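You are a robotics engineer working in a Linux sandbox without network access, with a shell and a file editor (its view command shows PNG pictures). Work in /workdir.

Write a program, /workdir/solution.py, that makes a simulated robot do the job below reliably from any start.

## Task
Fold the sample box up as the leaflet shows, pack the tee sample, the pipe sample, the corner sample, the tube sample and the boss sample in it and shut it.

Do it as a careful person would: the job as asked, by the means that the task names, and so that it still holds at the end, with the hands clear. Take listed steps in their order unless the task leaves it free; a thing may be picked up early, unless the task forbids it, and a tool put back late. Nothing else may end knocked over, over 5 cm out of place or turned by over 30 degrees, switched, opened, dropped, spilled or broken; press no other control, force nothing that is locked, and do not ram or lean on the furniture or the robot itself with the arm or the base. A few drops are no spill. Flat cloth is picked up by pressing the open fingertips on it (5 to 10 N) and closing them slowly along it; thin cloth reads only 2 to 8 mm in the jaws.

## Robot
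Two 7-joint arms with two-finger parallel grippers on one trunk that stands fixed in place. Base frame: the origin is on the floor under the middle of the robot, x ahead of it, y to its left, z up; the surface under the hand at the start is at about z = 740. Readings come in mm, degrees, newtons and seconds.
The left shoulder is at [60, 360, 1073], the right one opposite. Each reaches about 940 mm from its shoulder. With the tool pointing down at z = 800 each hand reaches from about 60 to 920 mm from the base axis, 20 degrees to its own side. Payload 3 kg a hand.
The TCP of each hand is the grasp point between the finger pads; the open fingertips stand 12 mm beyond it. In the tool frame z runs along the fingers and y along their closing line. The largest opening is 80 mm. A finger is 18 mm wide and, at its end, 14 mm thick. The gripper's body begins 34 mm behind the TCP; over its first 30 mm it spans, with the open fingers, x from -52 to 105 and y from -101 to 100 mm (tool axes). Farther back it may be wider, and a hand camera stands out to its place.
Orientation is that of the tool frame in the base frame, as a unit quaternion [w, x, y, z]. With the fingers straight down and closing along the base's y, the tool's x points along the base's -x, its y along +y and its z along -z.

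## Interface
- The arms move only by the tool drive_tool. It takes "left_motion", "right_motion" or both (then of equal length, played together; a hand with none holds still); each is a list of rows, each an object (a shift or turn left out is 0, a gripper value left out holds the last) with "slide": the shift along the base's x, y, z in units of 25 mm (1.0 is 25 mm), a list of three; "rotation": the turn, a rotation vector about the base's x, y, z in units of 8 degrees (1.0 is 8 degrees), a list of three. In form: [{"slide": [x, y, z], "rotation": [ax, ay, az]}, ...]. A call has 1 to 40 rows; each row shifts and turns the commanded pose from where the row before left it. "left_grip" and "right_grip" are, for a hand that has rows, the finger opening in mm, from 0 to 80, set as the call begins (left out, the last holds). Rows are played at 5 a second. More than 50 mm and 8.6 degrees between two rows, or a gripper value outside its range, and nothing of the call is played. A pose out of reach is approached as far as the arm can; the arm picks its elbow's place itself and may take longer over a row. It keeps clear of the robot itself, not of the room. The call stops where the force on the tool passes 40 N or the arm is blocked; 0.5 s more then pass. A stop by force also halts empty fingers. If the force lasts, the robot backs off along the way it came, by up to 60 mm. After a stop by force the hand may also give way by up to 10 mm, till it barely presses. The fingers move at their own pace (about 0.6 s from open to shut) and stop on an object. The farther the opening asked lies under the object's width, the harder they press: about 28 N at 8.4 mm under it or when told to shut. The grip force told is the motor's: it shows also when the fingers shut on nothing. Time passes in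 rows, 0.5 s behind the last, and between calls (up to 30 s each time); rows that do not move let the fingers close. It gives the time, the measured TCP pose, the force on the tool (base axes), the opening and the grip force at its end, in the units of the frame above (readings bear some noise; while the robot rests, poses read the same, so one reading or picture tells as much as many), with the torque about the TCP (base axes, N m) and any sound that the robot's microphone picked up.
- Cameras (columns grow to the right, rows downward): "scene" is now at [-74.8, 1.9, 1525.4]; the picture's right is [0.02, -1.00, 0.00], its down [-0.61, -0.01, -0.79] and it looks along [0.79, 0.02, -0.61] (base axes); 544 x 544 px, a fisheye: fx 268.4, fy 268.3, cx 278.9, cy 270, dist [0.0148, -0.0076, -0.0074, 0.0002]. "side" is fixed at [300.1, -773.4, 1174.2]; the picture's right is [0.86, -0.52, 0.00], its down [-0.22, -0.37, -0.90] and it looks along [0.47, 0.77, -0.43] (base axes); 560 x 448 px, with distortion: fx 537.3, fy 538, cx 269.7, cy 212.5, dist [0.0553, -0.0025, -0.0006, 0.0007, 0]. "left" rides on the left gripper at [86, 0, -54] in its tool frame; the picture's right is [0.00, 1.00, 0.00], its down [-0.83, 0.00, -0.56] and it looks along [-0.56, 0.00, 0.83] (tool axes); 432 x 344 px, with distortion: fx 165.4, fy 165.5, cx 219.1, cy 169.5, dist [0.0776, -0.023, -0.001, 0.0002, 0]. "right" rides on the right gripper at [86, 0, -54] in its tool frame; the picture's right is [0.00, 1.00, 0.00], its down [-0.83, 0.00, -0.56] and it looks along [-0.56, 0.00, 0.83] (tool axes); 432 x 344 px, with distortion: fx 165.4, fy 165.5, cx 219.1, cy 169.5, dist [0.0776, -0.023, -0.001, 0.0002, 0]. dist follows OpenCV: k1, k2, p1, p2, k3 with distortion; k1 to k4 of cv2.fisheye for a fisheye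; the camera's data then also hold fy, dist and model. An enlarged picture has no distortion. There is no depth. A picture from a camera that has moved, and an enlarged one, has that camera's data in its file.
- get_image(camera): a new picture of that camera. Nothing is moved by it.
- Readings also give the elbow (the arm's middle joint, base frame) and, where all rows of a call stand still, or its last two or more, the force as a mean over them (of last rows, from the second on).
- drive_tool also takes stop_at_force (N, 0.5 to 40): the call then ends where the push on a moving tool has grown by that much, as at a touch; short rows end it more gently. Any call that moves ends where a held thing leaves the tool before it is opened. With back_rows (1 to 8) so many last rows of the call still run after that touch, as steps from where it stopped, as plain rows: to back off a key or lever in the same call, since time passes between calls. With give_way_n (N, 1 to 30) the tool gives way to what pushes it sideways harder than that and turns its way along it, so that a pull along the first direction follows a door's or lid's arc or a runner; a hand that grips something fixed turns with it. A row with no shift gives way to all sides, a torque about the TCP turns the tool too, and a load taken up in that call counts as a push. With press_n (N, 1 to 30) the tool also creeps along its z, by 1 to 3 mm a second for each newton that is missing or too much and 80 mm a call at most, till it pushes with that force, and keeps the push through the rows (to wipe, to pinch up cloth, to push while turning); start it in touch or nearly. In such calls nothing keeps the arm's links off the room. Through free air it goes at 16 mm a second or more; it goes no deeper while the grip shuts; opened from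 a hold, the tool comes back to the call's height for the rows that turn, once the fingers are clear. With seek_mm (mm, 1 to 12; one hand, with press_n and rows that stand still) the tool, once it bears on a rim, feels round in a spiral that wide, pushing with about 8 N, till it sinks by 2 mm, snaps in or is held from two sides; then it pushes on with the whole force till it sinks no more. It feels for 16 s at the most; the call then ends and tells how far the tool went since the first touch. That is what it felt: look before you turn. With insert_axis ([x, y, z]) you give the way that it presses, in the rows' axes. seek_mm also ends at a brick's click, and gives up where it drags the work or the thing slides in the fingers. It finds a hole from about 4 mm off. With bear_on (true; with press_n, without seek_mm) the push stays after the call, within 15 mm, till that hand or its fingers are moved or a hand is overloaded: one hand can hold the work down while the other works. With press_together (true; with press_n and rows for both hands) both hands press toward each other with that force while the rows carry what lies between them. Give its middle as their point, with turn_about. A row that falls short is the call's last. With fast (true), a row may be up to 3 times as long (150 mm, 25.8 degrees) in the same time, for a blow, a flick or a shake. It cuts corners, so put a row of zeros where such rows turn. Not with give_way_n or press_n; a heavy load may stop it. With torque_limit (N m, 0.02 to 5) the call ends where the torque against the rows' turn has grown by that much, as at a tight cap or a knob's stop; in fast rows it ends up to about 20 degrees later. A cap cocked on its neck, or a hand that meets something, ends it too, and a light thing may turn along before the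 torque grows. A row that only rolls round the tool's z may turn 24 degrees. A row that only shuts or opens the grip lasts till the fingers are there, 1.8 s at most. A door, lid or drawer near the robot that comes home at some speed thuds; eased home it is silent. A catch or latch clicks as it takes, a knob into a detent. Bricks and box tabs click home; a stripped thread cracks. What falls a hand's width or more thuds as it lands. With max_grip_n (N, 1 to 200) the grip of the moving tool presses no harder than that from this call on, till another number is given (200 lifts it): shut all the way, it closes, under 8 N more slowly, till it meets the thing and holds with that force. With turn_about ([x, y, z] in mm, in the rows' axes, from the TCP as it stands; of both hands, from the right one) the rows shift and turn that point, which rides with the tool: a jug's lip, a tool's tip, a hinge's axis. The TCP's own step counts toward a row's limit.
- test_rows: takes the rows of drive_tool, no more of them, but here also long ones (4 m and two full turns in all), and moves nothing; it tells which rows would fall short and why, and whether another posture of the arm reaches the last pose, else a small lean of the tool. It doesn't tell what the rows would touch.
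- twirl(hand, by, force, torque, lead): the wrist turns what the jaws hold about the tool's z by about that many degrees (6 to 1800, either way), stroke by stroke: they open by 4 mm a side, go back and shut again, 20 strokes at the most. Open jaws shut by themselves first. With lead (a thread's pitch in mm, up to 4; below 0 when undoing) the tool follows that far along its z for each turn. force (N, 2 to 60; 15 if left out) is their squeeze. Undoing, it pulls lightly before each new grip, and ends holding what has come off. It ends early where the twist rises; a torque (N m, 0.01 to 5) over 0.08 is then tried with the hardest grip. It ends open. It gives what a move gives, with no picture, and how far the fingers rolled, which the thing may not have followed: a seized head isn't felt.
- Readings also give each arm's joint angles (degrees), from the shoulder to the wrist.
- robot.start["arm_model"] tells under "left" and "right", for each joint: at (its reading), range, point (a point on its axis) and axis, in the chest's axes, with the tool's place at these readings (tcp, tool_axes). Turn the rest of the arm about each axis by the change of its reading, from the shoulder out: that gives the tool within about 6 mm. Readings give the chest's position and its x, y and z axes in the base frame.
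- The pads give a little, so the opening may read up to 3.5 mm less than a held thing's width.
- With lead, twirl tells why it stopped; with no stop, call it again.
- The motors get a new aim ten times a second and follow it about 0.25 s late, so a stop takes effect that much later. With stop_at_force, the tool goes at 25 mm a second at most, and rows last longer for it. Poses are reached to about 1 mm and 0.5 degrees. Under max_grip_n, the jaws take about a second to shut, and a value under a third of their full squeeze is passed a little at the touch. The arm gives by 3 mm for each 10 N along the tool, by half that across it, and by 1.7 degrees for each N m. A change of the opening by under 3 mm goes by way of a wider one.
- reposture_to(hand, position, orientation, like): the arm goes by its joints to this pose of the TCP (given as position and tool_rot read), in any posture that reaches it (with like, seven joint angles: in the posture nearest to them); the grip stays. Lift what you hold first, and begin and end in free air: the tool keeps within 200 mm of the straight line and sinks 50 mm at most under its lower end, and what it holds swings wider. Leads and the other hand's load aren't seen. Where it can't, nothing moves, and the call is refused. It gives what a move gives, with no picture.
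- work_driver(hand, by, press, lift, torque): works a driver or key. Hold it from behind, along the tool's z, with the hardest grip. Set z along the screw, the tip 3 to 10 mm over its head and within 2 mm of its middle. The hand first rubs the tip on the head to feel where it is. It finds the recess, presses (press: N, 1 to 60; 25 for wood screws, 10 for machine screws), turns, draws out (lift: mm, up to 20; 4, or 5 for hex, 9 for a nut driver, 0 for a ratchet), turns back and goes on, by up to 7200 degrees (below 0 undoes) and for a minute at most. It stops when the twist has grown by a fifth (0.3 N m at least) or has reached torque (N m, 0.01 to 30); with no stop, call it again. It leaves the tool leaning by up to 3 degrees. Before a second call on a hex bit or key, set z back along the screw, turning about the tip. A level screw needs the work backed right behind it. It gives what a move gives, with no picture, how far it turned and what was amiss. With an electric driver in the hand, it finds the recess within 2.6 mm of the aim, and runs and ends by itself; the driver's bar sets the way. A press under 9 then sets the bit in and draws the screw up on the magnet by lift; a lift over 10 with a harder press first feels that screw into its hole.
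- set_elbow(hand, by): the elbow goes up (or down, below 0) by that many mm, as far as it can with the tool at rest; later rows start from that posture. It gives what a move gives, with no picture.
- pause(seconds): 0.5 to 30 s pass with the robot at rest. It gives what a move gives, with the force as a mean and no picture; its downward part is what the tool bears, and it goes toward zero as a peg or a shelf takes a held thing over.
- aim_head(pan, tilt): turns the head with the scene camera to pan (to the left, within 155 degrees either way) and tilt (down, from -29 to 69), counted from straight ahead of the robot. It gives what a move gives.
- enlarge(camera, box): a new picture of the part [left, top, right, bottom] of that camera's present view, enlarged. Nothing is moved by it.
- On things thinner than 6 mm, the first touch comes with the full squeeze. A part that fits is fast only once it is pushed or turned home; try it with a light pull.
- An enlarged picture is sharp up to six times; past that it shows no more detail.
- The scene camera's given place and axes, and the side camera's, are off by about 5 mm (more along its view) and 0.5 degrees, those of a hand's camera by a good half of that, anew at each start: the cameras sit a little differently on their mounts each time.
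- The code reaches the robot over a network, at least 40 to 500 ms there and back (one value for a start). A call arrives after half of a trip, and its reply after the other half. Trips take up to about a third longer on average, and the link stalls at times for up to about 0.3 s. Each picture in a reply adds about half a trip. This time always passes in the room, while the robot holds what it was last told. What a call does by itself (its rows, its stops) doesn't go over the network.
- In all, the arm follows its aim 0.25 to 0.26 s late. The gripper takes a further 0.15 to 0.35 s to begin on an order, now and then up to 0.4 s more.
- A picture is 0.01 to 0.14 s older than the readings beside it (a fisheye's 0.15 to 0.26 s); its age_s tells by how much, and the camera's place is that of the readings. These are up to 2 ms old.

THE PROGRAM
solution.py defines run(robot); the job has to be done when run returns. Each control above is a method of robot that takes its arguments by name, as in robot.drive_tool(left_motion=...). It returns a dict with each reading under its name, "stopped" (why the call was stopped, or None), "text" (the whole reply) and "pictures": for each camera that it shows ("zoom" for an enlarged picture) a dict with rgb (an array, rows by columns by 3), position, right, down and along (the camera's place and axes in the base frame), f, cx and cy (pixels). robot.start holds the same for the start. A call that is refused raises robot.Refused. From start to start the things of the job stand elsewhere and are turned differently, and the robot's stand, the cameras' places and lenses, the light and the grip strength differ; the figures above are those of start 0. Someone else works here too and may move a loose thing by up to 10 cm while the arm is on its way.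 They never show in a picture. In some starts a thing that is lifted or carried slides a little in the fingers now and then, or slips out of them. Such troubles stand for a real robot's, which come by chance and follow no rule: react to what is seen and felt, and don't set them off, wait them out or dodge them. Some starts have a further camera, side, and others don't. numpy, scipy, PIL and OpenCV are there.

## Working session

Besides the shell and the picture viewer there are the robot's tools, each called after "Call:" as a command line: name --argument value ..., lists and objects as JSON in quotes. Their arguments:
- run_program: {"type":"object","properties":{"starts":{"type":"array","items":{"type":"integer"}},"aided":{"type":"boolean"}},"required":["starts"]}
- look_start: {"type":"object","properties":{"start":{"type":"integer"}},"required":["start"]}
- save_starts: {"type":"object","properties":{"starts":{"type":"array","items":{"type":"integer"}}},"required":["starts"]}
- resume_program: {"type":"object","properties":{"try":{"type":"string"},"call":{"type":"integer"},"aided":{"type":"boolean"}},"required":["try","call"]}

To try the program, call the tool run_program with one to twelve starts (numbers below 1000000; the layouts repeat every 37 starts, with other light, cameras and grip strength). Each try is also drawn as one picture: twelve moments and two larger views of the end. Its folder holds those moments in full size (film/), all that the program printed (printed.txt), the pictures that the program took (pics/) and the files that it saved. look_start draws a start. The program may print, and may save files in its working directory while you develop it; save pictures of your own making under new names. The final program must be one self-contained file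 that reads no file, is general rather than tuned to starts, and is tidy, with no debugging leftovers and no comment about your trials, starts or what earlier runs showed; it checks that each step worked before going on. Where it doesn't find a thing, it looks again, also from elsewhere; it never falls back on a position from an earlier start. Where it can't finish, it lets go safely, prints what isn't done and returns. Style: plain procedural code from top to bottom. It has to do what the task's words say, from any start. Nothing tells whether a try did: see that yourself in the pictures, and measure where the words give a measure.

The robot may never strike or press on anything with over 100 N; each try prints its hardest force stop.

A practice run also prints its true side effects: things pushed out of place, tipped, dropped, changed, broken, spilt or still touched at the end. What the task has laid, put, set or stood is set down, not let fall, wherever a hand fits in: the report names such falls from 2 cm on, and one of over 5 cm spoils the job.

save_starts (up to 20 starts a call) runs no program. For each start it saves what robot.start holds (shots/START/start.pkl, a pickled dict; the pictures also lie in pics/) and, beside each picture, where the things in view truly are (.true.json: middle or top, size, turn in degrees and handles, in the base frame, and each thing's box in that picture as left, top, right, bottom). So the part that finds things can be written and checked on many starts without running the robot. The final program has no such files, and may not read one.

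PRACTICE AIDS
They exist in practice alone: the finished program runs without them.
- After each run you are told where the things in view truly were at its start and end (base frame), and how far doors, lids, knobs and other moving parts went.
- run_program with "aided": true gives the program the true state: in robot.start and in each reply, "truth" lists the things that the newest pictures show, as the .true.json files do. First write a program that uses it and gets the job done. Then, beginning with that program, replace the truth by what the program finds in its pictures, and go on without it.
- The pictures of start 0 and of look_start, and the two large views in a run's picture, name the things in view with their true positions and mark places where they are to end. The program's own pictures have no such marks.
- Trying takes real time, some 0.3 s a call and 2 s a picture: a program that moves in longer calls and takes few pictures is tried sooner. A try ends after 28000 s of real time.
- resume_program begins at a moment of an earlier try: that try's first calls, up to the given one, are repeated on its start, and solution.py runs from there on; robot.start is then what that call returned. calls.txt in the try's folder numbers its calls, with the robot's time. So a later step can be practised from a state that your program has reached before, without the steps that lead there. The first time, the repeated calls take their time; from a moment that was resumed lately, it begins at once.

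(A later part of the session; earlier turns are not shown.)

```bash
cd /workdir && sed -n 420,820p solution.py
```

```text
    return [place for place, need in zip((start, middle, end, pose), needed) if need]


def travel(hand, pose, z=100.0, **options):
    go(hand, *way_to(hand, pose, z), **options)


def untwist(hand):
    """Brings the elbow back over the line from shoulder to hand, where it has wandered off."""
    joints = S.reply[hand + '_joint angles']
    if abs(joints[2]) > 35:
        sign = -SIDE[hand]
        way = np.degrees(np.arctan2(*(S.aim[hand][:2] - SHOULDER[hand])[::-1]))
        like = [sign * way, joints[1], 0, joints[3], 0, joints[5], sign * (way + 180 - S.aim[hand][3])]
        S.reply = S.robot.reposture_to(hand=hand, position=list(S.reply[hand + '_position']),
                                       orientation=list(S.reply[hand + '_tool_rot']), like=list(map(float, like)))


def park(hand, y=None):
    """Takes a hand out of the way, to its own side of the box."""
    y = S.box[1] + 330 * SIDE[hand] if y is None else y
    pose = np.array([590, np.clip(y, -560, 560), BENCH + 150, 180 - 90 * SIDE[hand], 0, 0])
    if np.abs(pose - S.aim[hand]).max() > 25:
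        travel(hand, pose, 78)
    untwist(hand)


def pinch(hand, pose, least, most):
    """Shuts the jaws at a pose and checks that they hold something of the right thickness."""
    go(hand, pose, grip=0, hold=4)
    if width(hand) > most:
        go(hand, pose, hold=3)
    if not least < width(hand) < most:
        raise Trouble(f'the {hand} jaws read {width(hand)} mm')


def release(hand, opening):
    go(hand, S.aim[hand], grip=opening, hold=3)


def hover(hand, x, y, heading, lean_x, lean_y):
    """Brings the shut fingertips to just over the flat card."""
    along, across = turn((lean_x, lean_y), -heading)
    pose = at(x, y, 6.3 + 7 * abs(sin(along)) + 12 * abs(sin(across)), heading, lean_x, lean_y)
    travel(hand, above(pose, 90), grip=0)
    go(hand, pose, hold=1)


def bear(hand, newtons):
    """Presses the card down from hover(); the push stays till the hand moves."""
    go(hand, S.aim[hand] - [0, 0, 5, 0, 0, 0], mm=1, hold=2, may_stop=True)
    for _ in range(6):
        missing = newtons - force(hand)[2]
        if missing < 3:
            return
        go(hand, S.aim[hand] - [0, 0, missing / 2.9, 0, 0, 0], mm=1.5, hold=2, may_stop=True)
    raise Trouble(f'the {hand} hand finds nothing to hold down')


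def let_go():
    """Sets down what is carried, opens what pinches and lifts both hands clear."""
    if S.carried is not None and width(S.carrier) > 2:
        try:
            travel(S.carrier, above(S.carried, 30), 76, mm=20)
            go(S.carrier, S.carried, mm=3, stop_at_force=6, may_stop=True)
        except (Trouble, S.robot.Refused):
            pass
    S.carried = None
    for hand in sorted(S.aim, key=lambda hand: (1.2 < width(hand) < 6, -S.aim[hand][2])):  # the tray's holder last
        try:
            if 1.2 < width(hand) < 60:
                go(hand, measured(hand), grip=width(hand) + 20, hold=3, may_stop=True, max_grip_n=200)
            rise(hand, 80, mm=15, may_stop=True)
        except (Trouble, S.robot.Refused):
            pass


# ---------------------------------------------------------------- looking

def picture(camera):
    return with_colours(remounted(S.robot.get_image(camera=camera)['pictures'][camera], S.mount[camera]))


def close_up(camera, whole, points):
    """An enlarged picture of the part of a camera's view that holds these points."""
    uv = np.clip(project(whole, points), 0, whole['rgb'].shape[1::-1])
    reply = S.robot.enlarge(camera=camera, box=[int(v) for v in (*uv.min(axis=0), *uv.max(axis=0))])
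    return with_colours(remounted(reply['pictures']['zoom'], S.mount[camera]))


def overview():
    """The bench as the head sees it, with the hands out of the way."""
    side = np.array([390, 550, BENCH + 260, 90, 0, 0.0])
    move({'left': way_to('left', side, 78), 'right': way_to('right', side * [1, -1, 1, 3, 1, 1], 78)})
    for hand in S.aim:
        untwist(hand)
    return picture('scene')


def look_from(point, heading=270.0, height=165.0):
    travel('right', np.array([*point, BENCH + height, heading, 0, 0]), hold=1)
    return picture('right')


def search(scene, yaws):
    """Searches the bench for the box in the head's picture and, failing that, from the raised right hand."""
    pose = search_box(scene, S.folds, S.box[:2], yaws)
    if pose is None:
        pose = search_box(look_from((520, -150), 180, 300), S.folds, S.box[:2], yaws)
    if pose is None:
        raise Trouble('the box is not to be seen')
    return pose


def survey():
    """Finds the blank and the bench's edge, and where the right hand's camera sits on its mount."""
    scene = overview()
    seen_from_head = pose = fit([scene], search(scene, np.arange(0, 360, 4)), S.folds)[0]
    edges = bench_edge(scene, np.arange(200, 700, 4.0), np.arange(-450, 250, 10.0))
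    if len(edges) < 10:
        raise Trouble('the edge of the bench is not to be seen')
    S.edge = np.median(edges)
    middle = pose[:2] + turn((0, -65), pose[2])
    pics = [look_from(middle + turn((aside, 0), heading), heading, height)
            for heading, aside, height in ((270, 90, 165), (270, -70, 165), (190, 20, 130), (125, 40, 165))]
    pose, _, error, share = fit(pics, pose, S.folds, calibrate=True)
    if share < 0.5:
        raise Trouble('the blank is not seen well')
    S.mount['right'] = S.mount['right'] + error
    head_error = np.array([*(seen_from_head - pose)[:2], 0])
    S.mount['scene'][:3] -= [head_error @ scene[axis] for axis in ('right', 'down', 'along')]
    S.box = S.frame = pose
    pic = look_from((S.edge + 70, pose[1] - 30))
    edges = bench_edge(pic, S.edge + np.arange(-40, 40, 1.0), pose[1] + np.arange(-170, 330, 4.0))
    S.edge = np.median(edges) if len(edges) > 10 else S.edge - head_error[0] + 12
    S.surveyed = True


def locate(*loose):
    """Measures the box's pose and the loose folds from several places with the right hand's camera."""
    places = (-210, 0, 140) if 'far front ear' in loose else (-210, 0)  # the front ears show best from close by
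    for attempt in range(3):
        behind = turn((0, -101), wrap(S.box[2], 0, 180)) + [0, 86]  # puts the camera over the box's middle line
        points = [S.box[:2] + turn((0, y), S.box[2]) + behind for y in places]
        points = sorted(np.clip(points, [400, -520], [760, 300]), key=lambda point: point[1])
        if S.aim['left'][1] < points[-1][1] + 275:
            if S.aim['right'][1] > S.aim['left'][1] - 260:
                park('right', min(S.box[1], S.aim['left'][1]) - 330)
            park('left', points[-1][1] + 345)
        pics = [look_from(point, height=165 + 25 * attempt) for point in points]
        pose, folds = S.box, dict(S.folds)
        for _ in range(2):
            for name in loose:
                angles = (-10, 0, 20, 40, 90) if name.endswith('ear') else range(0, 111, 10)
                folds[name] = min(angles, key=lambda angle: mismatch(pics, pose, {**folds, name: angle}))
            upright = [name for name in folds if folds[name] and name.endswith(('side', 'wing', 'flap'))]
            pose, folds, _, share = fit(pics, pose, folds, upright)
        if share > 0.5 and mismatch(pics, pose, folds, 0) < 0.04:
            S.box, S.frame, S.folds = pose, pose, folds
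            return pics[1]
        S.box = search(overview(), S.box[2] + np.arange(-120, 121, 4))
    raise Trouble('the box does not look as it should')

# ---------------------------------------------------------------- folding

def pushing(angle, length, depth, lean, half=9.0, lead=1.5):
    """Where fingertips stand (outward and up from a crease) to hold a panel at an angle.

    They lean outward, reach depth past the panel's edge and are 2 * half thick; lead is their give.
    """
    along, behind = np.array([cos(angle), sin(angle)]), np.array([sin(angle), -cos(angle)])
    shaft, face = np.array([sin(lean), cos(lean)]), np.array([-cos(lean), sin(lean)])
    if angle + lean < 90:
        return length * along + 1.5 * behind - depth * shaft - (half - lead) * face
    corner = (length - depth + np.interp(angle + lean, [165, 195], [0, 14])) * along + (1.5 - lead) * behind
    return corner - half * face + behind * max(0, 2 * half * (behind @ face))


def fold_over(hand, crease, way, length, heading, last, aside=0.0, holder=None, dwell=25, slide=0.0):
    """Folds a panel that points the given way to its last angle, far enough for the card's spring.

    With a holder still to press, the panel hangs over the bench's edge; else it is lifted a little already.
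    Fingers that slide toward the crease at the end press the card down rather than drag it along.
    """
    out, across = turn((1, 0), way), turn((0, 1), way)
    first, depth = (0, 22) if holder else (20, 7)

    def pose(u, z, lean):
        return at(*(crease + u * out), 1.5 + z, heading, *(lean * out + aside * across))

    def holding(angle, lead=1.5, back=0.0):
        lean = np.interp(angle, [70, 140], [18, 32])
        reach = np.interp(angle, ([0, 30] if holder else [30, 60]) + [125, 150], [depth, 11, 11, 11 + slide])
        u, z = pushing(angle, length, reach, lean, lead=lead)
        return pose(u + back, z, lean)

    go(hand, above(holding(first, 0, 10), 45), holding(first, 0, 10), grip=0, hold=1)
    if holder:
        bear(holder, 26)
    go(hand, holding(first, 0), *[holding(angle) for angle in range(first + 4, 91, 5)], mm=8)
    go(hand, *[holding(angle) for angle in [*range(95, last, 5), last]], mm=14, hold=dwell)
    go(hand, *[holding(angle, 0) for angle in range(last, 89, -10)], holding(80, 0, 10), pose(40, 80, 12), mm=15)


def lift_edge(name, crease, way, length, heading, aside, last):
    """Lifts a panel off the bench with the back of the right fingers, while the left hand holds the card."""
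    out, across = turn((1, 0), way), turn((0, 1), way)
    low = 7 * abs(sin(aside))

    def pose(u, z):
        return at(*(crease + (u + 12.5) * out), z + low, heading, *(aside * across))

    if S.folds[name] > 25:
        bear('left', 26)
        return
    go('right', pose(length + 7, 100), pose(length + 4, 3.5), grip=0, hold=1)
    for _ in range(3):
        go('right', pose(length + 4, 3.5), hold=8, press_n=4, may_stop=True)
        if not S.reply['stopped']:
            break
    z = measured('right')[2] - BENCH - low
    S.aim['right'] = pose(length + 4, z)
    bear('left', 26)
    go('right', pose(length - 4, z), mm=1, hold=1, press_n=4)
    S.aim['right'] = pose(length - 4, -2)
    bite = 4 + np.clip((10 - turn(force('right'), -S.frame[2]) @ out) / 2.2, 0, 4)
    arc = [pose(length * cos(a) + 1.5 * sin(a) - np.interp(a, [16, 44], [bite, 3]), length * sin(a) - 1)
           for a in (6, 13, 20, 26, 32, 38, 44, 50, 55) if a <= last]
    go('right', pose(length - bite, -2), pose(length - bite, -2), *arc, mm=10)
    go('right', pose(length + 6, 45), pose(length + 8, 70), hold=1)
    S.aim['right'] = measured('right')


def drag_to_edge():
    """Draws the flat blank toward the robot till its near side hangs over the bench's edge."""
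    for _ in range(6):
        yaw = wrap(S.box[2], 0, 180)
        dx = S.edge + 111 * cos(yaw) - 14 * abs(sin(yaw)) - S.box[0]
        if dx > -7:
            return
        dy = np.clip(-200 - S.box[1], 0, -dx)
        hover('right', 0, -10, 180 - S.box[2], 0, 0)
        bear('right', 12)
        start = S.aim['right']
        go('right', start + [1.08 * dx, 1.08 * dy, 0, 0, 0, 0], mm=4, press_n=12, may_stop=True)
        S.box = S.box + [*(S.aim['right'] - start)[:2] * 0.9, 0]
        rise('right', 60)
        locate()
    raise Trouble('the blank does not slide')


def carry_box(hand, grasp, goal, lift):
    start, path = S.box, []
    for share in np.linspace(0, 1, 12)[1:]:
        S.frame = start + (goal - start) * share
        path.append(at(*grasp) + [0, 0, lift * (share < 1), 0, 0, 0])
    try:
        go(hand, *path, mm=15, deg=4, hold=2)
    finally:
        yaw = measured(hand)[3] - grasp[3]
        S.box = S.frame = np.array([*(measured(hand)[:2] - turn(grasp[:2], yaw)), wrap(yaw)])
    release(hand, 30)
    rise(hand)


def settle(y):
    """Puts the box square to the bench's edge, at this y, holding it by a standing wall."""
    for _ in range(5):
        swing = wrap(-S.box[2], 60)
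        goal = np.array([S.edge + 100, y, S.box[2] + swing])
        if np.all(np.abs(goal - S.box) < [7, 15, 3]):
            return
        if abs(swing) > 115:
            goal = np.array([np.clip(500, S.edge + 110, S.edge + 145), y, S.box[2] + swing / 2])
        if S.folds.get('inner', 0) > 80 and np.hypot(*(at(0, 78, 0, 0)[:2] - SHOULDER['left'])) < 750:
            park('right')
            grasp = (0, 78.5, 22, 180)
            travel('left', at(*grasp), grip=30)
            pinch('left', at(*grasp), 6, 13)
            carry_box('left', grasp, goal, 1)
        else:
            sign = -1 if S.folds.get('near side', 0) > 60 else 1
            midway = (S.box[2] + goal[2]) / 2
            grasp = (sign * 93.5, -55, 32, wrap(90 + midway, 245, 180) - midway)
            travel('right', at(*grasp), grip=50, mm=30)
            pinch('right', at(*grasp), 1.2, 5)
            carry_box('right', grasp, goal, 8 if abs(swing) > 60 else 1)
        locate()
    raise Trouble('the box does not come to its place')


def hook_side():
    """Folds up the side that hangs over the bench's edge."""
    S.frame = np.array([*S.box[:2], wrap(S.box[2], 0, 180)])
    hover('right', 38, -25, min(360, 380 - S.frame[2]), 9, -12)
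    travel('left', at(-160, 120, 120, 180, -12, 8))
    fold_over('left', np.array([-91.5, 5]), 180, 51.5, 180, 154, -8, holder='right', slide=14)


def first_side():
    drag_to_edge()
    hook_side()


def second_side():
    settle(FOLD_Y)
    if S.folds['near side'] < SIDE_UP:
        hook_side()
        return
    travel('right', at(170, -60, 120, 270))
    hover('left', -38, 30, 180, -9, 12)
    lift_edge('far side', np.array([91.5, 10]), 0, 51.5, 270, -14, 55)
    fold_over('right', np.array([91.5, -5]), 0, 51.5, 180, 151, -8, slide=14)


def twist_ear(hand, name):
    """Pinches an ear and turns it in, past square, so that it springs back to square."""
    side, end = (1 if 'far' in name else -1), (1 if 'front' in name else -1)

    def pose(angle):
        way = 90 * end + side * end * angle
        return at(*(np.array([92 * side, 78.2 * end]) + turn((49, 0), way)), 34,
                  way if end > 0 else way + 270 + 90 * side)

    first = max(0, int(S.folds.get(name, 0)))
    travel(hand, pose(first), grip=50, mm=30)
    pinch(hand, pose(first), 1.2, 5)
    go(hand, *[pose(angle) for angle in [*range(first + 5, 155, 5), 155]], hold=25)
    if width(hand) < 1.2:
        raise Trouble('the ear slipped')
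    go(hand, *[pose(angle) for angle in [*range(145, 92, -10), 92]])
    release(hand, 30)
    S.folds[name] = 90
    rise(hand)


def ears(end):
    settle(FOLD_Y)
    worker, holder = ('right', 'left') if end == 'back' else ('left', 'right')
    if end == 'back':
        hover(holder, 0, 170, 90, 0, 8)
    else:
        hover(holder, 0, -180, 270, 0, -15)
    bear(holder, 20)
    for name in (f'far {end} ear', f'near {end} ear'):
        if S.folds.get(name, 0) < 60:
            twist_ear(worker, name)
    rise(holder, 120)


def tipping(tilt, down=0.0):
    """Where the right hand holds the far side with the tray tipped back about its back crease."""
    y, z = turn((30, 33), tilt)
    return at(92, y - 81.5, z - down, 270, 0, -24 - tilt)


def raise_front():
    """The right hand tips the tray, so that a left finger gets under the front wall's end and raises it."""
    def raising(angle, tilt=0.0, lead=1.5, x=50.0):
        y, z = turn((163, 1.5), tilt)
        u, up = pushing(angle, 110, 14, 20, 12.5, lead)
        return at(x, y - 81.5 + u, z + up, 180, 0, 20)

    go('right', tipping(10), mm=4, deg=2, hold=1)
    travel('left', raising(10, 10, -18), grip=0, hold=1)
    go('left', *[raising(angle, 10, 3) for angle in (10, 13, 16, 20, 25, 30)], mm=5)
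    tilts = (8, 6, 4, 2, 0, 0)
    move({'left': [raising(45 - 1.5 * tilt, tilt, 3) for tilt in tilts],
          'right': [tipping(tilt) for tilt in tilts[:-1]] + [tipping(0, 4)]}, mm=8)
    go('left', *[raising(a, x=np.interp(a, [50, 80], [50, 0])) for a in range(50, 91, 5)], mm=10, hold=15)
    S.folds['front'] = 50
    go('left', *[raising(angle, 0, 0, 0) for angle in range(80, 44, -10)], raising(45, 0, -15, 0), mm=15, hold=1)


def folding_down(angle, half):
    """Where the open left hand has the inner wall folded down by an angle; half is half its opening."""
    r = np.interp(angle, [0, 25, 60], [20, 23, 43])
    return at(-8, 75 - r * cos(angle) - 1.5 * sin(angle) + half, 53.5 - r * sin(angle), 180)


def roll_over(half=26.0):
    """One finger of the open left hand takes the inner wall over; the other comes to stand outside the front."""
    def standing(angle, lead=1.5):
        u, z = pushing(angle, 107, 12, 8, 12.5 + half, lead)
        return at(-8, 81.5 + u, 1.5 + z, 180, 0, 8)

    def levelling(angle):
        lean, rim = np.interp(angle, [130, 180], [8, 0]), (angle + 90) / 2
        u, z = pushing(angle, 49.2, np.interp(angle, [100, 140], [12, 23]), lean, 6.25)
        return at(-8, 81.5 + 6.7 * cos(rim) + u + (half + 6.25) * cos(lean),
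                  52.6 + 6.7 * sin(rim) + z - (half + 6.25) * sin(lean), 180, 0, lean)

    go('left', standing(45, -15) + [0, 10, 0, 0, 0, 0], mm=15)
    go('left', standing(45, -15), grip=2 * half, hold=3)
    go('left', *[standing(angle) for angle in range(45, 91, 5)], mm=12)
    go('left', *[levelling(angle) for angle in range(95, 176, 5)], mm=10)
    S.folds.update(rim=38, inner=70)
    go('left', *[folding_down(angle, half) for angle in range(5, 61, 5)], mm=5, hold=1)


def roll_again(half=16.5):
```

```bash
cd /workdir && sed -n 820,1190p solution.py
```

```text
def roll_again(half=16.5):
    """Takes a rolled wall that has sprung open between the fingers again."""
    y, z = turn((-half, 0), -40) + [81, 34]
    travel('left', at(-8, y + 46, z, 180, 0, 40), grip=2 * half, mm=20)
    go('left', at(-8, y, z, 180, 0, 40), *[folding_down(angle, half) for angle in (45, 52, 60)], mm=5, deg=4, hold=1)


def seat_tabs():
    """Squeezes the rolled wall flat and presses it down with the palm till the tabs click into their slots."""
    S.clicks = 0
    for _ in range(6):
        go('left', at(-8, 78, 19, 180), at(-8, 78, 24, 180), grip=0, mm=1.5, hold=2, may_stop=True, max_grip_n=200)
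        for z in (3, -4):
            if width('left') < 12 and S.clicks < 2:
                go('left', at(-8, 78, z, 180), mm=2, hold=3, may_stop=True, max_grip_n=10)
        squeezed = width('left')
        go('left', at(-8, 78, 16, 180), grip=squeezed + 14, mm=4, hold=3, max_grip_n=200)
        if squeezed < 12 and S.clicks:
            S.folds.update(front=90, rim=79, inner=100)
            return
    raise Trouble('the tabs did not click in')


def front_wall():
    """Raises the front wall and rolls its inner part over the ears, with the right hand holding the tray."""
    settle(FOLD_Y)
    travel('right', tipping(0) + [3, 0, 0, 0, 0, 0], grip=50, mm=30)
    pinch('right', tipping(0), 1.2, 5)
    if 'inner' in S.folds:
        go('right', tipping(0, 4), mm=2)
        roll_again()
    else:
        raise_front()
        roll_over()
    seat_tabs()
    rise('left')
    release('right', 30)
    go('right', at(92, -70, 100, 270, 0, -24))


def crease_flap():
    """Creases the lid's flap only lightly: its spring is what keeps the lid shut."""
    settle(PACK_Y)
    travel('right', at(0, -345, 110, 180))
    hover('left', 0, -172, 90, 0, 5)
    lift_edge('flap', np.array([0, -285.6]), 270, 42.9, 180, 14, 44)
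    fold_over('right', np.array([0, -285.6]), 270, 42.9, 270, 100, dwell=10)


def crease_far_wing():
    settle(PACK_Y)
    travel('right', at(170, -260, 120, 270))
    hover('left', -38, -205, 180, -12, 0)
    lift_edge('far wing', np.array([86.8, -210]), 0, 43.2, 270, -14, 55)
    fold_over('right', np.array([86.8, -215]), 0, 43.2, 180, 166)


def crease_near_wing():
    settle(PACK_Y)
    hover('right', 30, -205, 360, 12, 0)
    travel('left', at(-160, -100, 120, 180, -12, 0))
    fold_over('left', np.array([-86.8, -205]), 180, 43.2, 180, 162, holder='right')


def shut_lid():
    """Raises the back wall, lowers the lid with its wings inside and tucks the flap in."""
    def lifting(angle):
        y, z = turn((150, 22), angle)
        return at(86.8, -81.5 - y, 1.5 + z, 270, 0, angle - 10)

    def raising(angle, lead=2.0):
        lean = np.interp(angle, [20, 90], [25, 30])
        u, z = pushing(angle, 205.5, depth, lean, 12.5, lead)
        return at(0, -81.5 - u, 1.5 + z, 180, 0, -lean)

    def lowering(angle, r, opening=80.0):
        corner = turn((r, 1.5), 90 - angle) + [-81.5, 52.6]
        return at(0, *(corner - turn((opening / 2 + 12.5 * (angle < 60), 0), 30)), 180, 0, -30)

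    def tucking(angle, flap, r, back=0.0):
        corner = turn((153, 0), 90 - angle) + turn((r, 1.5 + back), 90 - angle - flap) + [-81.5, 52.6]
        return at(0, *(corner + turn((9, 0), -30)), 90, 0, 30)

    flat = S.folds.get('back', 0) < 30
    depth, first = (16, 10) if flat else (34, 30)
    if flat:
        settle(PACK_Y)
        travel('right', above(lifting(0), 100), grip=44)
        travel('left', at(0, 78.5, 22, 180), grip=30)
        pinch('left', at(0, 78.5, 22, 180), 6, 13)
        go('right', lifting(0), mm=20)
        pinch('right', lifting(0), 1.2, 5)
        S.folds['back'] = 10
        go('right', *[lifting(angle) for angle in range(5, 46, 5)], mm=15, hold=10)
        go('right', *[lifting(angle) for angle in range(40, 19, -5)], mm=15)
        release('right', 44)
        rise('right', 170)
    behind = raising(first, -8) + [*turn((0, -50), S.frame[2]), 0, 0, 0, 0]
    travel('right', behind, 160 if flat else 250, grip=0, hold=1)
    S.folds.update(back=50, lid=30)
    go('right', raising(first, -8), *[raising(angle) for angle in range(first, 91, 5)], mm=15)
    release('left', 30)
    travel('left', at(0, 260, 130, 90, 0, 30), 80)
    go('right', *[lowering(angle, 154 - depth, 0) for angle in range(5, 41, 5)], mm=20)

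    # The right hand opens: one finger presses the lid, the other backs the back wall.
    go('right', lowering(40, 154 - depth), grip=80, mm=20)
    go('right', *[lowering(*place) for place in ((45, 120), (50, 100), (55, 85), (59, 80), (62, 68), (68, 68))],
       mm=10, hold=1)
    go('left', tucking(68, 45, 30, 25), grip=0)
    go('left', *[tucking(68, flap, 30) for flap in (45, 60, 70, 80, 90, 100, 108)], mm=4, hold=1)
    stages = ((70, 108, 30), (73, 108, 27), (77, 107, 22), (80, 107, 14))
    move({'left': [tucking(*stage) for stage in stages], 'right': [lowering(stage[0], 68) for stage in stages]},
         mm=3, hold=1)
    go('left', tucking(*stages[-1], 20), at(0, 260, 130, 90, 0, 30), mm=20)
    go('right', *[lowering(angle, 68) for angle in (85, 90.5)], mm=2, hold=10)
    go('right', S.aim['right'] + [0, -4, 12, 0, 0, 0], mm=3)
    rise('right', 200)



# ---------------------------------------------------------------- handling the samples

def from_shoulder(point, hand='left'):
    """How far a point is from a hand's shoulder, and at which heading."""
    dx, dy = point[0] - SHOULDER[hand][0], point[1] - SHOULDER[hand][1]
    return np.hypot(dx, dy), np.degrees(np.arctan2(dy, dx)) + 360 * (hand == 'right')


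def scan():
    """Finds the samples that lie outside the box, and how much room there is at each point of the bench."""
    xs, ys = np.arange(S.edge - 70, 1060, 2.0), np.arange(-320, 640, 2.0)
    pic = close_up('scene', overview(), [(x, y, BENCH) for x in xs[::40] for y in ys[::40]])
    free = cv2.morphologyEx((from_above(pic, pic['bench'], xs, ys) > 0.5).astype(np.uint8), cv2.MORPH_CLOSE, disc(3))
    S.room = *np.meshgrid(xs, ys, indexing='ij'), 2 * cv2.distanceTransform(free, cv2.DIST_L2, 5)
    found, wanted = [], len(SAMPLES) - len(S.packed)
    for y in (None, 330, 80):  # what the head misses is looked for from the left hand
        if y is not None:
            travel('left', np.array([650, y, BENCH + 260, 90, 0, 0]), hold=1)
            pic = picture('left')
            pic['other'][int(project(pic, S.aim['left'][:3])[1]) - 12:] = 0  # the hand's own fingers
        for point in find_samples(pic, xs, ys, S.box, S.folds):
            in_reach = point[0] > S.edge and min(from_shoulder(point, hand)[0] for hand in SHOULDER) < STRETCH + 15
            if in_reach and all(np.linalg.norm(point - other) > 45 for other in found):
                found.append(point)
        if len(found) >= wanted:
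            break
    S.loose = sorted(found[:wanted], key=lambda point: -from_shoulder(point)[0])


def in_the_way(x, y):
    """Whether a sample there would meet the blank or the hands that fold it, or be too far to turn to."""
    u, v = turn((x - S.box[0], y - S.box[1]), -S.box[2])
    by_blank = (np.abs(u) < 195) & (v > -380) & (v < 245)
    return by_blank | (x < S.edge + 300) & (y < FOLD_Y + 365) | (from_shoulder((x, y))[0] > REACH)


def inspect(hand, point):
    """Looks straight down on the sample near a point with a hand's camera."""
    for _ in range(3):
        distance, way = from_shoulder(point, hand)
        swing = np.interp(distance, [480, 640], [100, 0])
        pose = np.array([0, 0, 0, way + SIDE[hand] * max(30, swing), *turn((-20, 0), way + SIDE[hand] * swing)])
        tcp, axes = tool_frame(pose)
        pose[:3] = [*point, BENCH + 175] - tcp - axes @ [86, 0, -54]
        travel(hand, pose, 85, hold=1)
        pic = close_up(hand, picture(hand), [(*(point + turn((85, 0), a)), BENCH) for a in range(0, 360, 30)])
        kind, middle, heading, breadth = describe_sample(pic, point)
        if np.linalg.norm(middle - point) < 14:
            return kind, middle, heading, breadth
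        point = middle
    raise Trouble('the sample is not seen well')


def pick_up(hand, point):
    """Takes up the sample near a point and gives its kind and its middle from the fingers."""
    kind, middle, heading, breadth = inspect(hand, point)
    distance, way = from_shoulder(middle, hand)
    place = middle + turn((0, 12 * (kind == 'corner')), heading)
    opening, least, most = SAMPLES[kind][:3] if kind in SAMPLES else (min(80, breadth + 20), 2, 60)
    if kind == 'pipe':
        others = [other - middle for other in S.loose if np.linalg.norm(other - middle) > 30] + [turn((200, 0), 90)]
        heading = np.degrees(np.arctan2(*min(others, key=np.linalg.norm)[::-1]))
    if distance > REACH:
        heading = way + np.clip(wrap(heading - way, 0, 90), -15, 15) * (kind != 'pipe')
        lean = turn((-np.interp(distance, [REACH, 830, 875], [8, 25, 42]), 0), heading)
        place -= turn((max(0, distance - STRETCH), 0), way)
        pose, opening, least, most = np.array([*place, BENCH + 17, heading, *lean]), 76, 2, 60
    else:
        heading = wrap(heading, way + 90 * SIDE[hand], 90 if kind == 'boss' else 180)
        pose = np.array([*place, BENCH + (12 if kind in SAMPLES else 8), heading, 0, 0])
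    travel(hand, above(pose, 44), 85, grip=opening)
    go(hand, pose, mm=5, hold=1, stop_at_force=8)
    pinch(hand, pose, least, most)
    S.carrier, S.carried = hand, pose
    go(hand, above(pose, pose[2] - BENCH + 38), mm=12, hold=1)
    return kind, turn(middle - place, -heading)


def set_down(pose, height):
    """Carries the sample to a pose, lowers it till it stands and lets go of it."""
    hand = S.carrier
    held = width(hand)
    go(hand, above(S.aim[hand], height), above(pose, height), mm=25)
    S.carried = pose
    go(hand, above(pose, max(pose[2] - BENCH + 8, height - 34)), mm=12)
    go(hand, pose + [0, 0, 4, 0, 0, 0], mm=5, stop_at_force=5, may_stop=True)
    if not S.reply['stopped']:
        go(hand, pose - [0, 0, 1, 0, 0, 0], mm=1.2, hold=1, stop_at_force=3, may_stop=True)
    S.carried = None
    kept = width(hand) > 2
    release(hand, min(80, max(held, width(hand)) + 10))
    rise(hand, 90, mm=20)
    if not kept:
        raise Trouble('the sample slipped')


def in_turn(points):
    """The first of these samples; after each mishap, another one."""
    return points[S.mishaps % len(points)]


def room_made():
    scan()
    return not any(in_the_way(*point) for point in S.loose)


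def move_aside(point=None):
    """Stands a sample in easy reach of the left hand and clear of the folding; the right hand fetches far ones."""
    if point is None:
        point = in_turn([point for point in S.loose if in_the_way(*point)])
    x, y, room = S.room
    distance = from_shoulder((x, y))[0]
    left, right = (from_shoulder(point, hand)[0] for hand in SHOULDER)
    if left > max(STRETCH - 35, right):
        hand, leaning, cost = 'right', right > REACH + 40, distance
        own = from_shoulder((x, y), hand)[0]
        allowed = (own > 620) & (own < max(right, REACH - 10)) & (distance < STRETCH - 50)
    else:
        hand, leaning = 'left', left > REACH + 40
        cost = y + 0.3 * np.abs(distance - 500 - 240 * leaning)
        allowed = ~(in_the_way(x, y) | in_the_way(x - 18, y - 18)) & (distance < REACH - 25)
    cost = cost + 30 * np.maximum(0, 58 + 30 * leaning - room)
    best = np.where(allowed & (x > S.edge + 45), cost, np.inf).argmin()
    _, offset = pick_up(hand, point)
    spot, pose = np.array([x.flat[best], y.flat[best]]), S.carried
    swing = from_shoulder(spot, hand)[1] - from_shoulder(pose, hand)[1]
    if hand == 'left' and not pose[4:].any():
        swing = wrap(90 - pose[3])
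    pose = np.array([*(spot - turn(offset, pose[3] + swing)), pose[2], pose[3] + swing, *turn(pose[4:], swing)])
    set_down(pose, pose[2] - BENCH + 38)


def look_inside():
    """Where steel is seen in the box, on a grid of 1 mm in the box's frame."""
    pic = locate()
    x, y = np.meshgrid(np.arange(-88, 89.0), np.arange(-76, 72.0), indexing='ij')
    uv = project(pic, in_base(S.box, np.column_stack([x.ravel(), y.ravel(), np.full(x.size, 18)])))
    taken = binary_fill_holes(sample_at(pic['card'], uv).reshape(x.shape) < 0.5).astype(np.float32)
    return x, y, cv2.morphologyEx(taken, cv2.MORPH_OPEN, disc(7))


def all_packed():
    S.inside = look_inside()
    area = S.inside[2].sum()
    if S.packing is not None and area > S.area + 600:
        S.packed.append(S.packing)
    S.packing, S.area = None, area
    return len(S.packed) == len(SAMPLES)


def pack_sample():
    settle(PACK_Y)
    scan()
    if not S.loose:
        raise Trouble('a sample is not to be seen')
    point = in_turn(S.loose[::-1])
    if from_shoulder(point)[0] > REACH - 5:
        move_aside(point)
        return
    kind, offset = pick_up('left', point)
    if kind not in SAMPLES or kind in S.packed:
        kind = next(kind for kind in SAMPLES if kind not in S.packed)
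    slot, (half_x, half_y) = SAMPLES[kind][3:]
    x, y, taken = S.inside
    overlap = cv2.boxFilter(cv2.erode(taken, disc(9)), -1, (2 * half_y, 2 * half_x), normalize=False)
    shift = -turn(offset, 90)
    fits = (np.abs(x + shift[0]) < 57 - width('left') / 2) & (np.abs(x) < 66) & (np.abs(y + 2) < 48)
    best = np.where(fits, overlap + np.hypot(x + shift[0] - slot[0], y - slot[1]), np.inf).argmin()
    S.packing = kind
    set_down(at(x.flat[best] + shift[0], y.flat[best], S.carried[2] - BENCH + CARD, 90), 76)


# ---------------------------------------------------------------- the job

def until(done, act, what, tries=4):
    """Acts till a look shows the step done; after a mishap the hands let go and it looks again."""
    S.mishaps = 0
    for attempt in range(tries + 1):
        try:
            if done():
                return
            if attempt < tries:
                act()
        except (Trouble, S.robot.Refused) as mishap:
            print(f'{what}: {mishap}')
            S.mishaps += 1
            let_go()
    raise Trouble(what)


def folded(least, *names):
    """Whether a new look shows these panels folded that far."""
    locate(*names)
    return min(S.folds[name] for name in names) >= least


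def one_side_up():
    folded(0, 'near side', 'far side')
    return max(S.folds['near side'], S.folds['far side']) >= SIDE_UP


def front_locked():
    locate()
    return S.folds.get('inner', 0) > 80


def lid_shut():
    """Whether the head sees the lid lying level on the box, with the flap inside."""
    if not S.folds.get('back'):
        return False
    scene = overview()
    pic = close_up('scene', scene, in_base(S.box, [(x, y, z) for x in (-150, 150) for y in (-340, 160)
                                                   for z in (0, 200)]))
    shut = {**S.folds, 'back': 90, 'lid': 90, 'flap': 90}
    guesses = [shut] + [{**S.folds, 'back': back, 'lid': lid} for back in range(0, 81, 10) for lid in range(0, 81, 10)]
    folds = min(guesses, key=lambda folds: mismatch([pic], S.box, folds))
    pose, folds, _, share = fit([pic], S.box, folds, ('back', 'lid'))
    S.folds.update(back=max(1, folds['back']), lid=folds['lid'])
    return share > 0.5 and folds['back'] > 80 and folds['back'] + folds['lid'] > 173


def run(robot):
    S.robot, S.reply = robot, robot.start
    S.aim = {'left': [0, 0, 0, 110], 'right': [0, 0, 0, 240]}
    S.aim = {hand: measured(hand) for hand in S.aim}
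    S.mount = {camera: np.zeros(6) for camera in ('scene', 'left', 'right')}
    S.box = np.array([600.0, 0, 0])  # only sets the perspective in which the blank is searched for
    S.folds, S.clicks, S.surveyed = {}, 0, False
    S.carrier, S.carried, S.packing, S.packed = None, None, None, []
    S.reply = robot.aim_head(pan=0, tilt=48)
    try:
        until(lambda: S.surveyed, survey, 'finding the blank')
        until(room_made, move_aside, 'making room', 14)
        until(one_side_up, first_side, 'folding the first side up', 6)
        until(lambda: folded(SIDE_UP, 'near side', 'far side'), second_side, 'folding the second side up', 6)
        until(lambda: folded(60, 'near back ear', 'far back ear'), lambda: ears('back'), 'turning the back ears in')
        until(lambda: folded(60, 'near front ear', 'far front ear'), lambda: ears('front'), 'turning the front ears in')
        until(front_locked, front_wall, 'locking the front wall', 6)
        until(all_packed, pack_sample, 'packing the samples', 14)
        until(lambda: folded(42, 'flap'), crease_flap, 'creasing the flap', 6)
        until(lambda: folded(WING_UP, 'far wing'), crease_far_wing, 'creasing the far wing', 6)
        until(lambda: folded(WING_UP, 'near wing'), crease_near_wing, 'creasing the near wing')
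        until(lid_shut, shut_lid, 'shutting the lid')
        print('The box is folded, packed and shut.')
    except Trouble as step:
        let_go()
        print(f'Not done: {step}, and the steps after it.')
```

```bash
cd /workdir && ls; ls pics | head -50; ls runs | tr '\n' ' ' | cut -c1-3000; echo; grep -ril leaflet runs/00*/ 2>/dev/null | head; cat mk2.sh; cat dev/d11.py; cat dev/spy.py
```

```text
__pycache__
b2.py
brief.sh
dev
ed.py
ends.py
last.sh
layouts.pkl
mk.sh
mk2.sh
mock.py
old
pics
runs
sheet.py
shots
solution.py
src
start0
t1.py
t10.py
t11.py
t12.py
t13.py
t14.py
t15.py
t16.py
t17.py
t18.py
t19.py
t2.py
t3.py
t4.py
t5.py
t7.py
t8.py
t9.py
s.png
s2.png
sc0.png
sc1.png
steps0.png
steps1.png
003_start0 004_start0 005_start12 006_start12 007_start12 008_start12 009_start12 010_start12 011_start12 012_start10 013_start10 014_start10 015_start10 016_start10 017_start10 017_start12 018_start10 018_start29 019_start10 019_start29 020_start10 021_start10 022_start10 023_start10 024_start10 025_start10 026_start10 027_start10 028_start10 029_start10 030_start10 031_start10 032_start10 033_start10 034_start1 034_start10 034_start25 034_start29 034_start5 035_start10 035_start29 035_start5 036_start10 036_start5 037_start10 038_start10 039_start10 040_start10 041_start10 042_start10 043_start1 043_start13 043_start15 043_start17 043_start22 043_start25 043_start26 043_start27 043_start32 043_start6 043_start7 043_start8 044_start17 045_start17 045_start3 046_start17 046_start26 046_start27 046_start3 047_start17 047_start26 047_start27 047_start3 048_start1 048_start17 048_start26 048_start3 048_start6 048_start7 049_start1 049_start10 049_start17 049_start26 049_start3 050_start10 051_start10 052_start1 052_start10 052_start13 052_start17 052_start26 052_start28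 053_start0 053_start1 053_start13 053_start2 053_start26 053_start4 053_start5 053_start6 054_start26 055_start6 056_start26 057_start26 058_start26 059_start26 060_start0 060_start11 060_start12 060_start27 060_start5 060_start8 060_start9 061_start12 061_start5 062_start14 062_start15 062_start16 062_start18 062_start19 062_start20 062_start21 062_start22 062_start23 062_start24 063_start13 063_start25 063_start29 063_start30 063_start31 063_start32 063_start33 063_start34 063_start35 063_start36 063_start6 064_start21 064_start25 064_start31 064_start5 065_start32 066_start12 066_start23 066_start32 067_start1 067_start12 067_start21 067_start22 067_start32 067_start7 068_start23 068_start24 068_start25 068_start31 068_start5 068_start6 069_start1 069_start13 069_start36 069_start6 070_start1 070_start13 071_start100 071_start101 071_start102 071_start103 071_start104 071_start105 071_start106 071_start107 071_start108 071_start109 071_start110 071_start111 072_start101 072_start112 072_start113 072_start114 072_start115 072_start116 072_start117 072_start118 072_start119 072_start120 072_start121 072_start122 073_start123 073_start124 073_start125 073_start126 073_start127 073_start128 073_start129 073_start130 073_start131 073_start132 073_start133 073_start134 074_start1 

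#!/bin/bash
# mk2.sh                       -> final solution.py
# mk2.sh dev/x.py [at_N.pkl]   -> with the dev wrapper (and resume state); env STOP="step name"
cd /workdir
if [ -z "$1" ]; then cat src/*.py > solution.py; else cat src/*.py dev/spy.py $1 > solution.py; fi
if [ -n "$2" ]; then python3 -c "
import pickle
b=open('$2','rb').read(); open('solution.py','a').write('RESUME = pickle.loads('+repr(b)+')\n'); print('resume at call',pickle.loads(b)['calls'])"; fi
if [ -n "$STOP" ]; then echo "STOP = '$STOP'" >> solution.py; fi
python3 -m py_compile solution.py && wc -l solution.py
python3 -m pyflakes solution.py 2>/dev/null | head
_run, _until = run, until
def after_scan(r):
    T = {k[:-7]: np.array(v['centre'][:2]) for k, v in D.last.items() if k.endswith(' sample')}
    near = [min(T, key=lambda k: np.linalg.norm(T[k] - p)) for p in S.loose] if T else []
    print(f'   [{D.calls}] scan', ' '.join(f'{k}{p.round()}e{np.linalg.norm(T[k] - p):.0f}' for k, p in zip(near, S.loose)), len(S.loose))
def after_inspect(r, h, p):
    T = {k[:-7]: v for k, v in D.last.items() if k.endswith(' sample')}
    if not T: return print(f'   [{D.calls}] inspect', r)
    k = min(T, key=lambda k: np.linalg.norm(T[k]['centre'][:2] - r[1]))
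    print(f"   [{D.calls}] inspect {r[0]} is {k} err {r[1] - T[k]['centre'][:2]} {wrap(r[2] - T[k]['yaw'], 0, {'corner': 360, 'boss': 90, 'pipe': 1e-3}.get(k, 180)):.0f} tilt {T[k].get('tilt')}")
traced('locate', after_locate); traced('scan', after_scan); traced('inspect', after_inspect)
traced('survey', lambda r: (after_locate(r), print('   edge', S.edge, S.mount)))
traced('all_packed', lambda r: print(f'   [{D.calls}] packed {S.packed} area {S.area:.0f}'))
traced('lid_shut', lambda r: print(f'   [{D.calls}] shut {r} {believed()} || {true_folds()}'))
def until(done, act, what, tries=4):
    global RESUME
    if RESUME:
        if RESUME['what'] != what: return
        vars(S).update(RESUME['state']); D.calls += RESUME['calls']; RESUME = None
    pickle.dump(dict(what=what, calls=D.calls, state={k: v for k, v in state().items() if k not in ('room', 'inside')}), open(f'at_{D.calls:04d}.pkl', 'wb'))
    print(f'## {what} call {D.calls} t={D.t:.0f}')
    if what == STOP: raise Trouble('dev stop')
    _until(done, act, what, tries)
def run(robot):
    spy = Spy(robot)
    if RESUME: spy.aim_head = lambda **kw: robot.start
    try: _run(spy)
    except Exception: print(traceback.format_exc()[-900:])
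    print(f't={D.t:.0f}')
    spy.get_image(camera='left')
STOP = None; RESUME = None
TRACE = set()
_fit, _mis = fit, mismatch
def fit(*a, **k):
    r = _fit(*a, **k); S.share = r[3]; return r
def mismatch(pics, pose, folds, doubt=0.5):
    r = _mis(pics, pose, folds, doubt)
    if doubt == 0: open('margins.txt', 'a').write(f'{D.calls} {S.share:.2f} {r:.4f}\n')
    return r


# ======================= dev wrapper =======================
import pickle, traceback, time as _time
from PIL import Image
np.set_printoptions(precision=1, suppress=True, linewidth=200)
_log = []
D = SimpleNamespace(calls=0, T={}, n=0, t=0, q3={})
def print(*a):
    _log.append(' '.join(str(x) for x in a))
    open('log.txt', 'w').write('\n'.join(_log) + '\n')
def things(r):
    t = r.get('truth') or []
    return t.get('things', t) if isinstance(t, dict) else t
class Spy:
    def __init__(s, r): s.r = r; s.start = r.start; s.Refused = r.Refused; s.note(r.start)
    def note(s, r):
        D.last = {x['name'].replace('sample box ', ''): x for x in things(r)}
        D.T.update(D.last)
    def __getattr__(s, k):
        def f(**kw):
            D.calls += 1
            r = getattr(s.r, k)(**kw)
            D.t = r.get('t', D.t)
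            if things(r): s.note(r)
            if k in ('get_image', 'enlarge'):
                name = 'zoom' if k == 'enlarge' else kw['camera']
                pic = dict(r['pictures'][name])
                cv2.imwrite(f"p{D.calls:04d}_{kw['camera']}{'z' * (name == 'zoom')}.png", pic.pop('rgb')[..., ::-1])
                pickle.dump(dict(pic=pic, truth=D.last, state=state()), open(f"p{D.calls:04d}_{kw['camera']}{'z' * (name == 'zoom')}.pkl", 'wb'))
            elif k != 'test_rows':
                extra = [l for l in r['text'].split('\n') if not l.startswith(('t:', 'left_', 'right_', 'chest', 'head', 'stops so')) and 'joints allow' not in l and 'stopped: None' not in l]
                q = {h: r.get(h + '_joint angles') for h in ('left', 'right')}
                for h in q:
                    if q[h] is not None and (k == 'reposture_to' and h == kw['hand'] or abs(q[h][2]) > 70 and abs(q[h][2] - D.q3.get(h, 0)) > 25): D.q3[h] = q[h][2]; extra.append(f'{k} {h} {np.round(q[h])}')
                extra = [l for l in extra if l and 'by as much as was asked' not in l]
                if extra: print(f'   [{D.calls}]', ' | '.join(extra)[:260])
            return r
        return f
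def state():
    return {k: v for k, v in vars(S).items() if k not in ('robot', 'reply')}
def true_box():
    b = D.T.get('sample box')
    return None if b is None else np.array([*b['centre'][:2], wrap(b['yaw'] - 180)])
def true_folds():
    return ' '.join(f"{''.join(w[0] for w in k.split())}={x['now']:.0f}" for k, x in sorted(D.last.items()) if abs(x.get('now', 0)) > 1)
def believed():
    return ' '.join(f"{''.join(w[0] for w in k.split())}={v:.0f}" for k, v in S.folds.items() if v > 1)
def traced(name, after=None, mark=False):
    f = globals()[name]
    def g(*a, **kw):
        if mark:
            pickle.dump(dict(calls=D.calls, state=state()), open(f'at_{D.calls:04d}_{name}.pkl', 'wb'))
            print(f'## {name}{a if a and not isinstance(a[0], dict) else ""} call {D.calls} t={D.t:.0f}')
        try:
            r = f(*a, **kw)
        except Exception as e:
            if mark or after: print(f'   !! {name} [{D.calls}]: {type(e).__name__} {str(e)[:150]}')
            raise
        if after: after(r, *a, **kw)
        return r
    g.__name__ = name
    globals()[name] = g
ALIAS = {'near': 'right', 'far': 'left'}
def true_fold(name):
    if name == 'base': return 0
    w = name.split()
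    key = {'front': 'front wall', 'rim': 'wall top', 'inner': 'inner wall', 'back': 'back wall', 'lid': 'lid', 'flap': 'lid flap'}.get(name) or ' '.join([ALIAS[w[0]], *w[1:]]).replace('wing', 'lid wing')
    return D.T.get(key, {}).get('now', float('nan'))
def after_locate(r, *a, **kw):
    t = true_box()
    err = '' if t is None else np.array([*(S.box - t)[:2], wrap(S.box[2] - t[2])])
    folds = ' '.join(f"{''.join(w[0] for w in k.split())}={S.folds.get(k, 0):.0f}/{true_fold(k):.0f}" for k in PANELS if k in a or abs(S.folds.get(k, 0) - true_fold(k)) > 9)
    print(f"   [{D.calls}] box {S.box.round()} err {err} {getattr(S, 'share', 0):.2f} {folds}")
TRACE = {'shut_lid', 'front_wall'}
_trace = []
D.tracing = False
def local(h):
    p = measured(h); return np.array([*turn(p[:2] - S.frame[:2], -S.frame[2]), p[2] - BENCH])
_move = move
def move(paths, *a, **kw):
    try: _move(paths, *a, **kw)
    finally:
        if D.tracing:
            try: S.robot.get_image(camera='side' if 'side' in S.robot.start['pictures'] else 'scene')
            except Exception: S.robot.get_image(camera='scene')
            t = true_box(); b = D.last.get('sample box', {})
            _trace.append(f'[{D.calls}] ' + ' '.join(f'{h[0]}{local(h).round()} F{force(h).round()} w{width(h):.0f}' for h in paths) + f" | {' '.join(w for w in true_folds().split() if w.split('=')[0] in D.tracing)} box{'' if t is None else (t - S.frame).round()} t{b.get('tilt')}")
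            open('trace.txt', 'w').write('\n'.join(_trace) + '\n')
def tracing(name, keys):
    f = globals()[name]
    def g(*a, **kw):
        D.tracing = name in TRACE and keys; _trace.append('## ' + name)
        try: return f(*a, **kw)
        finally: D.tracing = False
    globals()[name] = g
tracing('shut_lid', ('bw', 'l', 'lf', 'llw', 'rlw')); tracing('front_wall', ('fw', 'wt', 'iw'))
```

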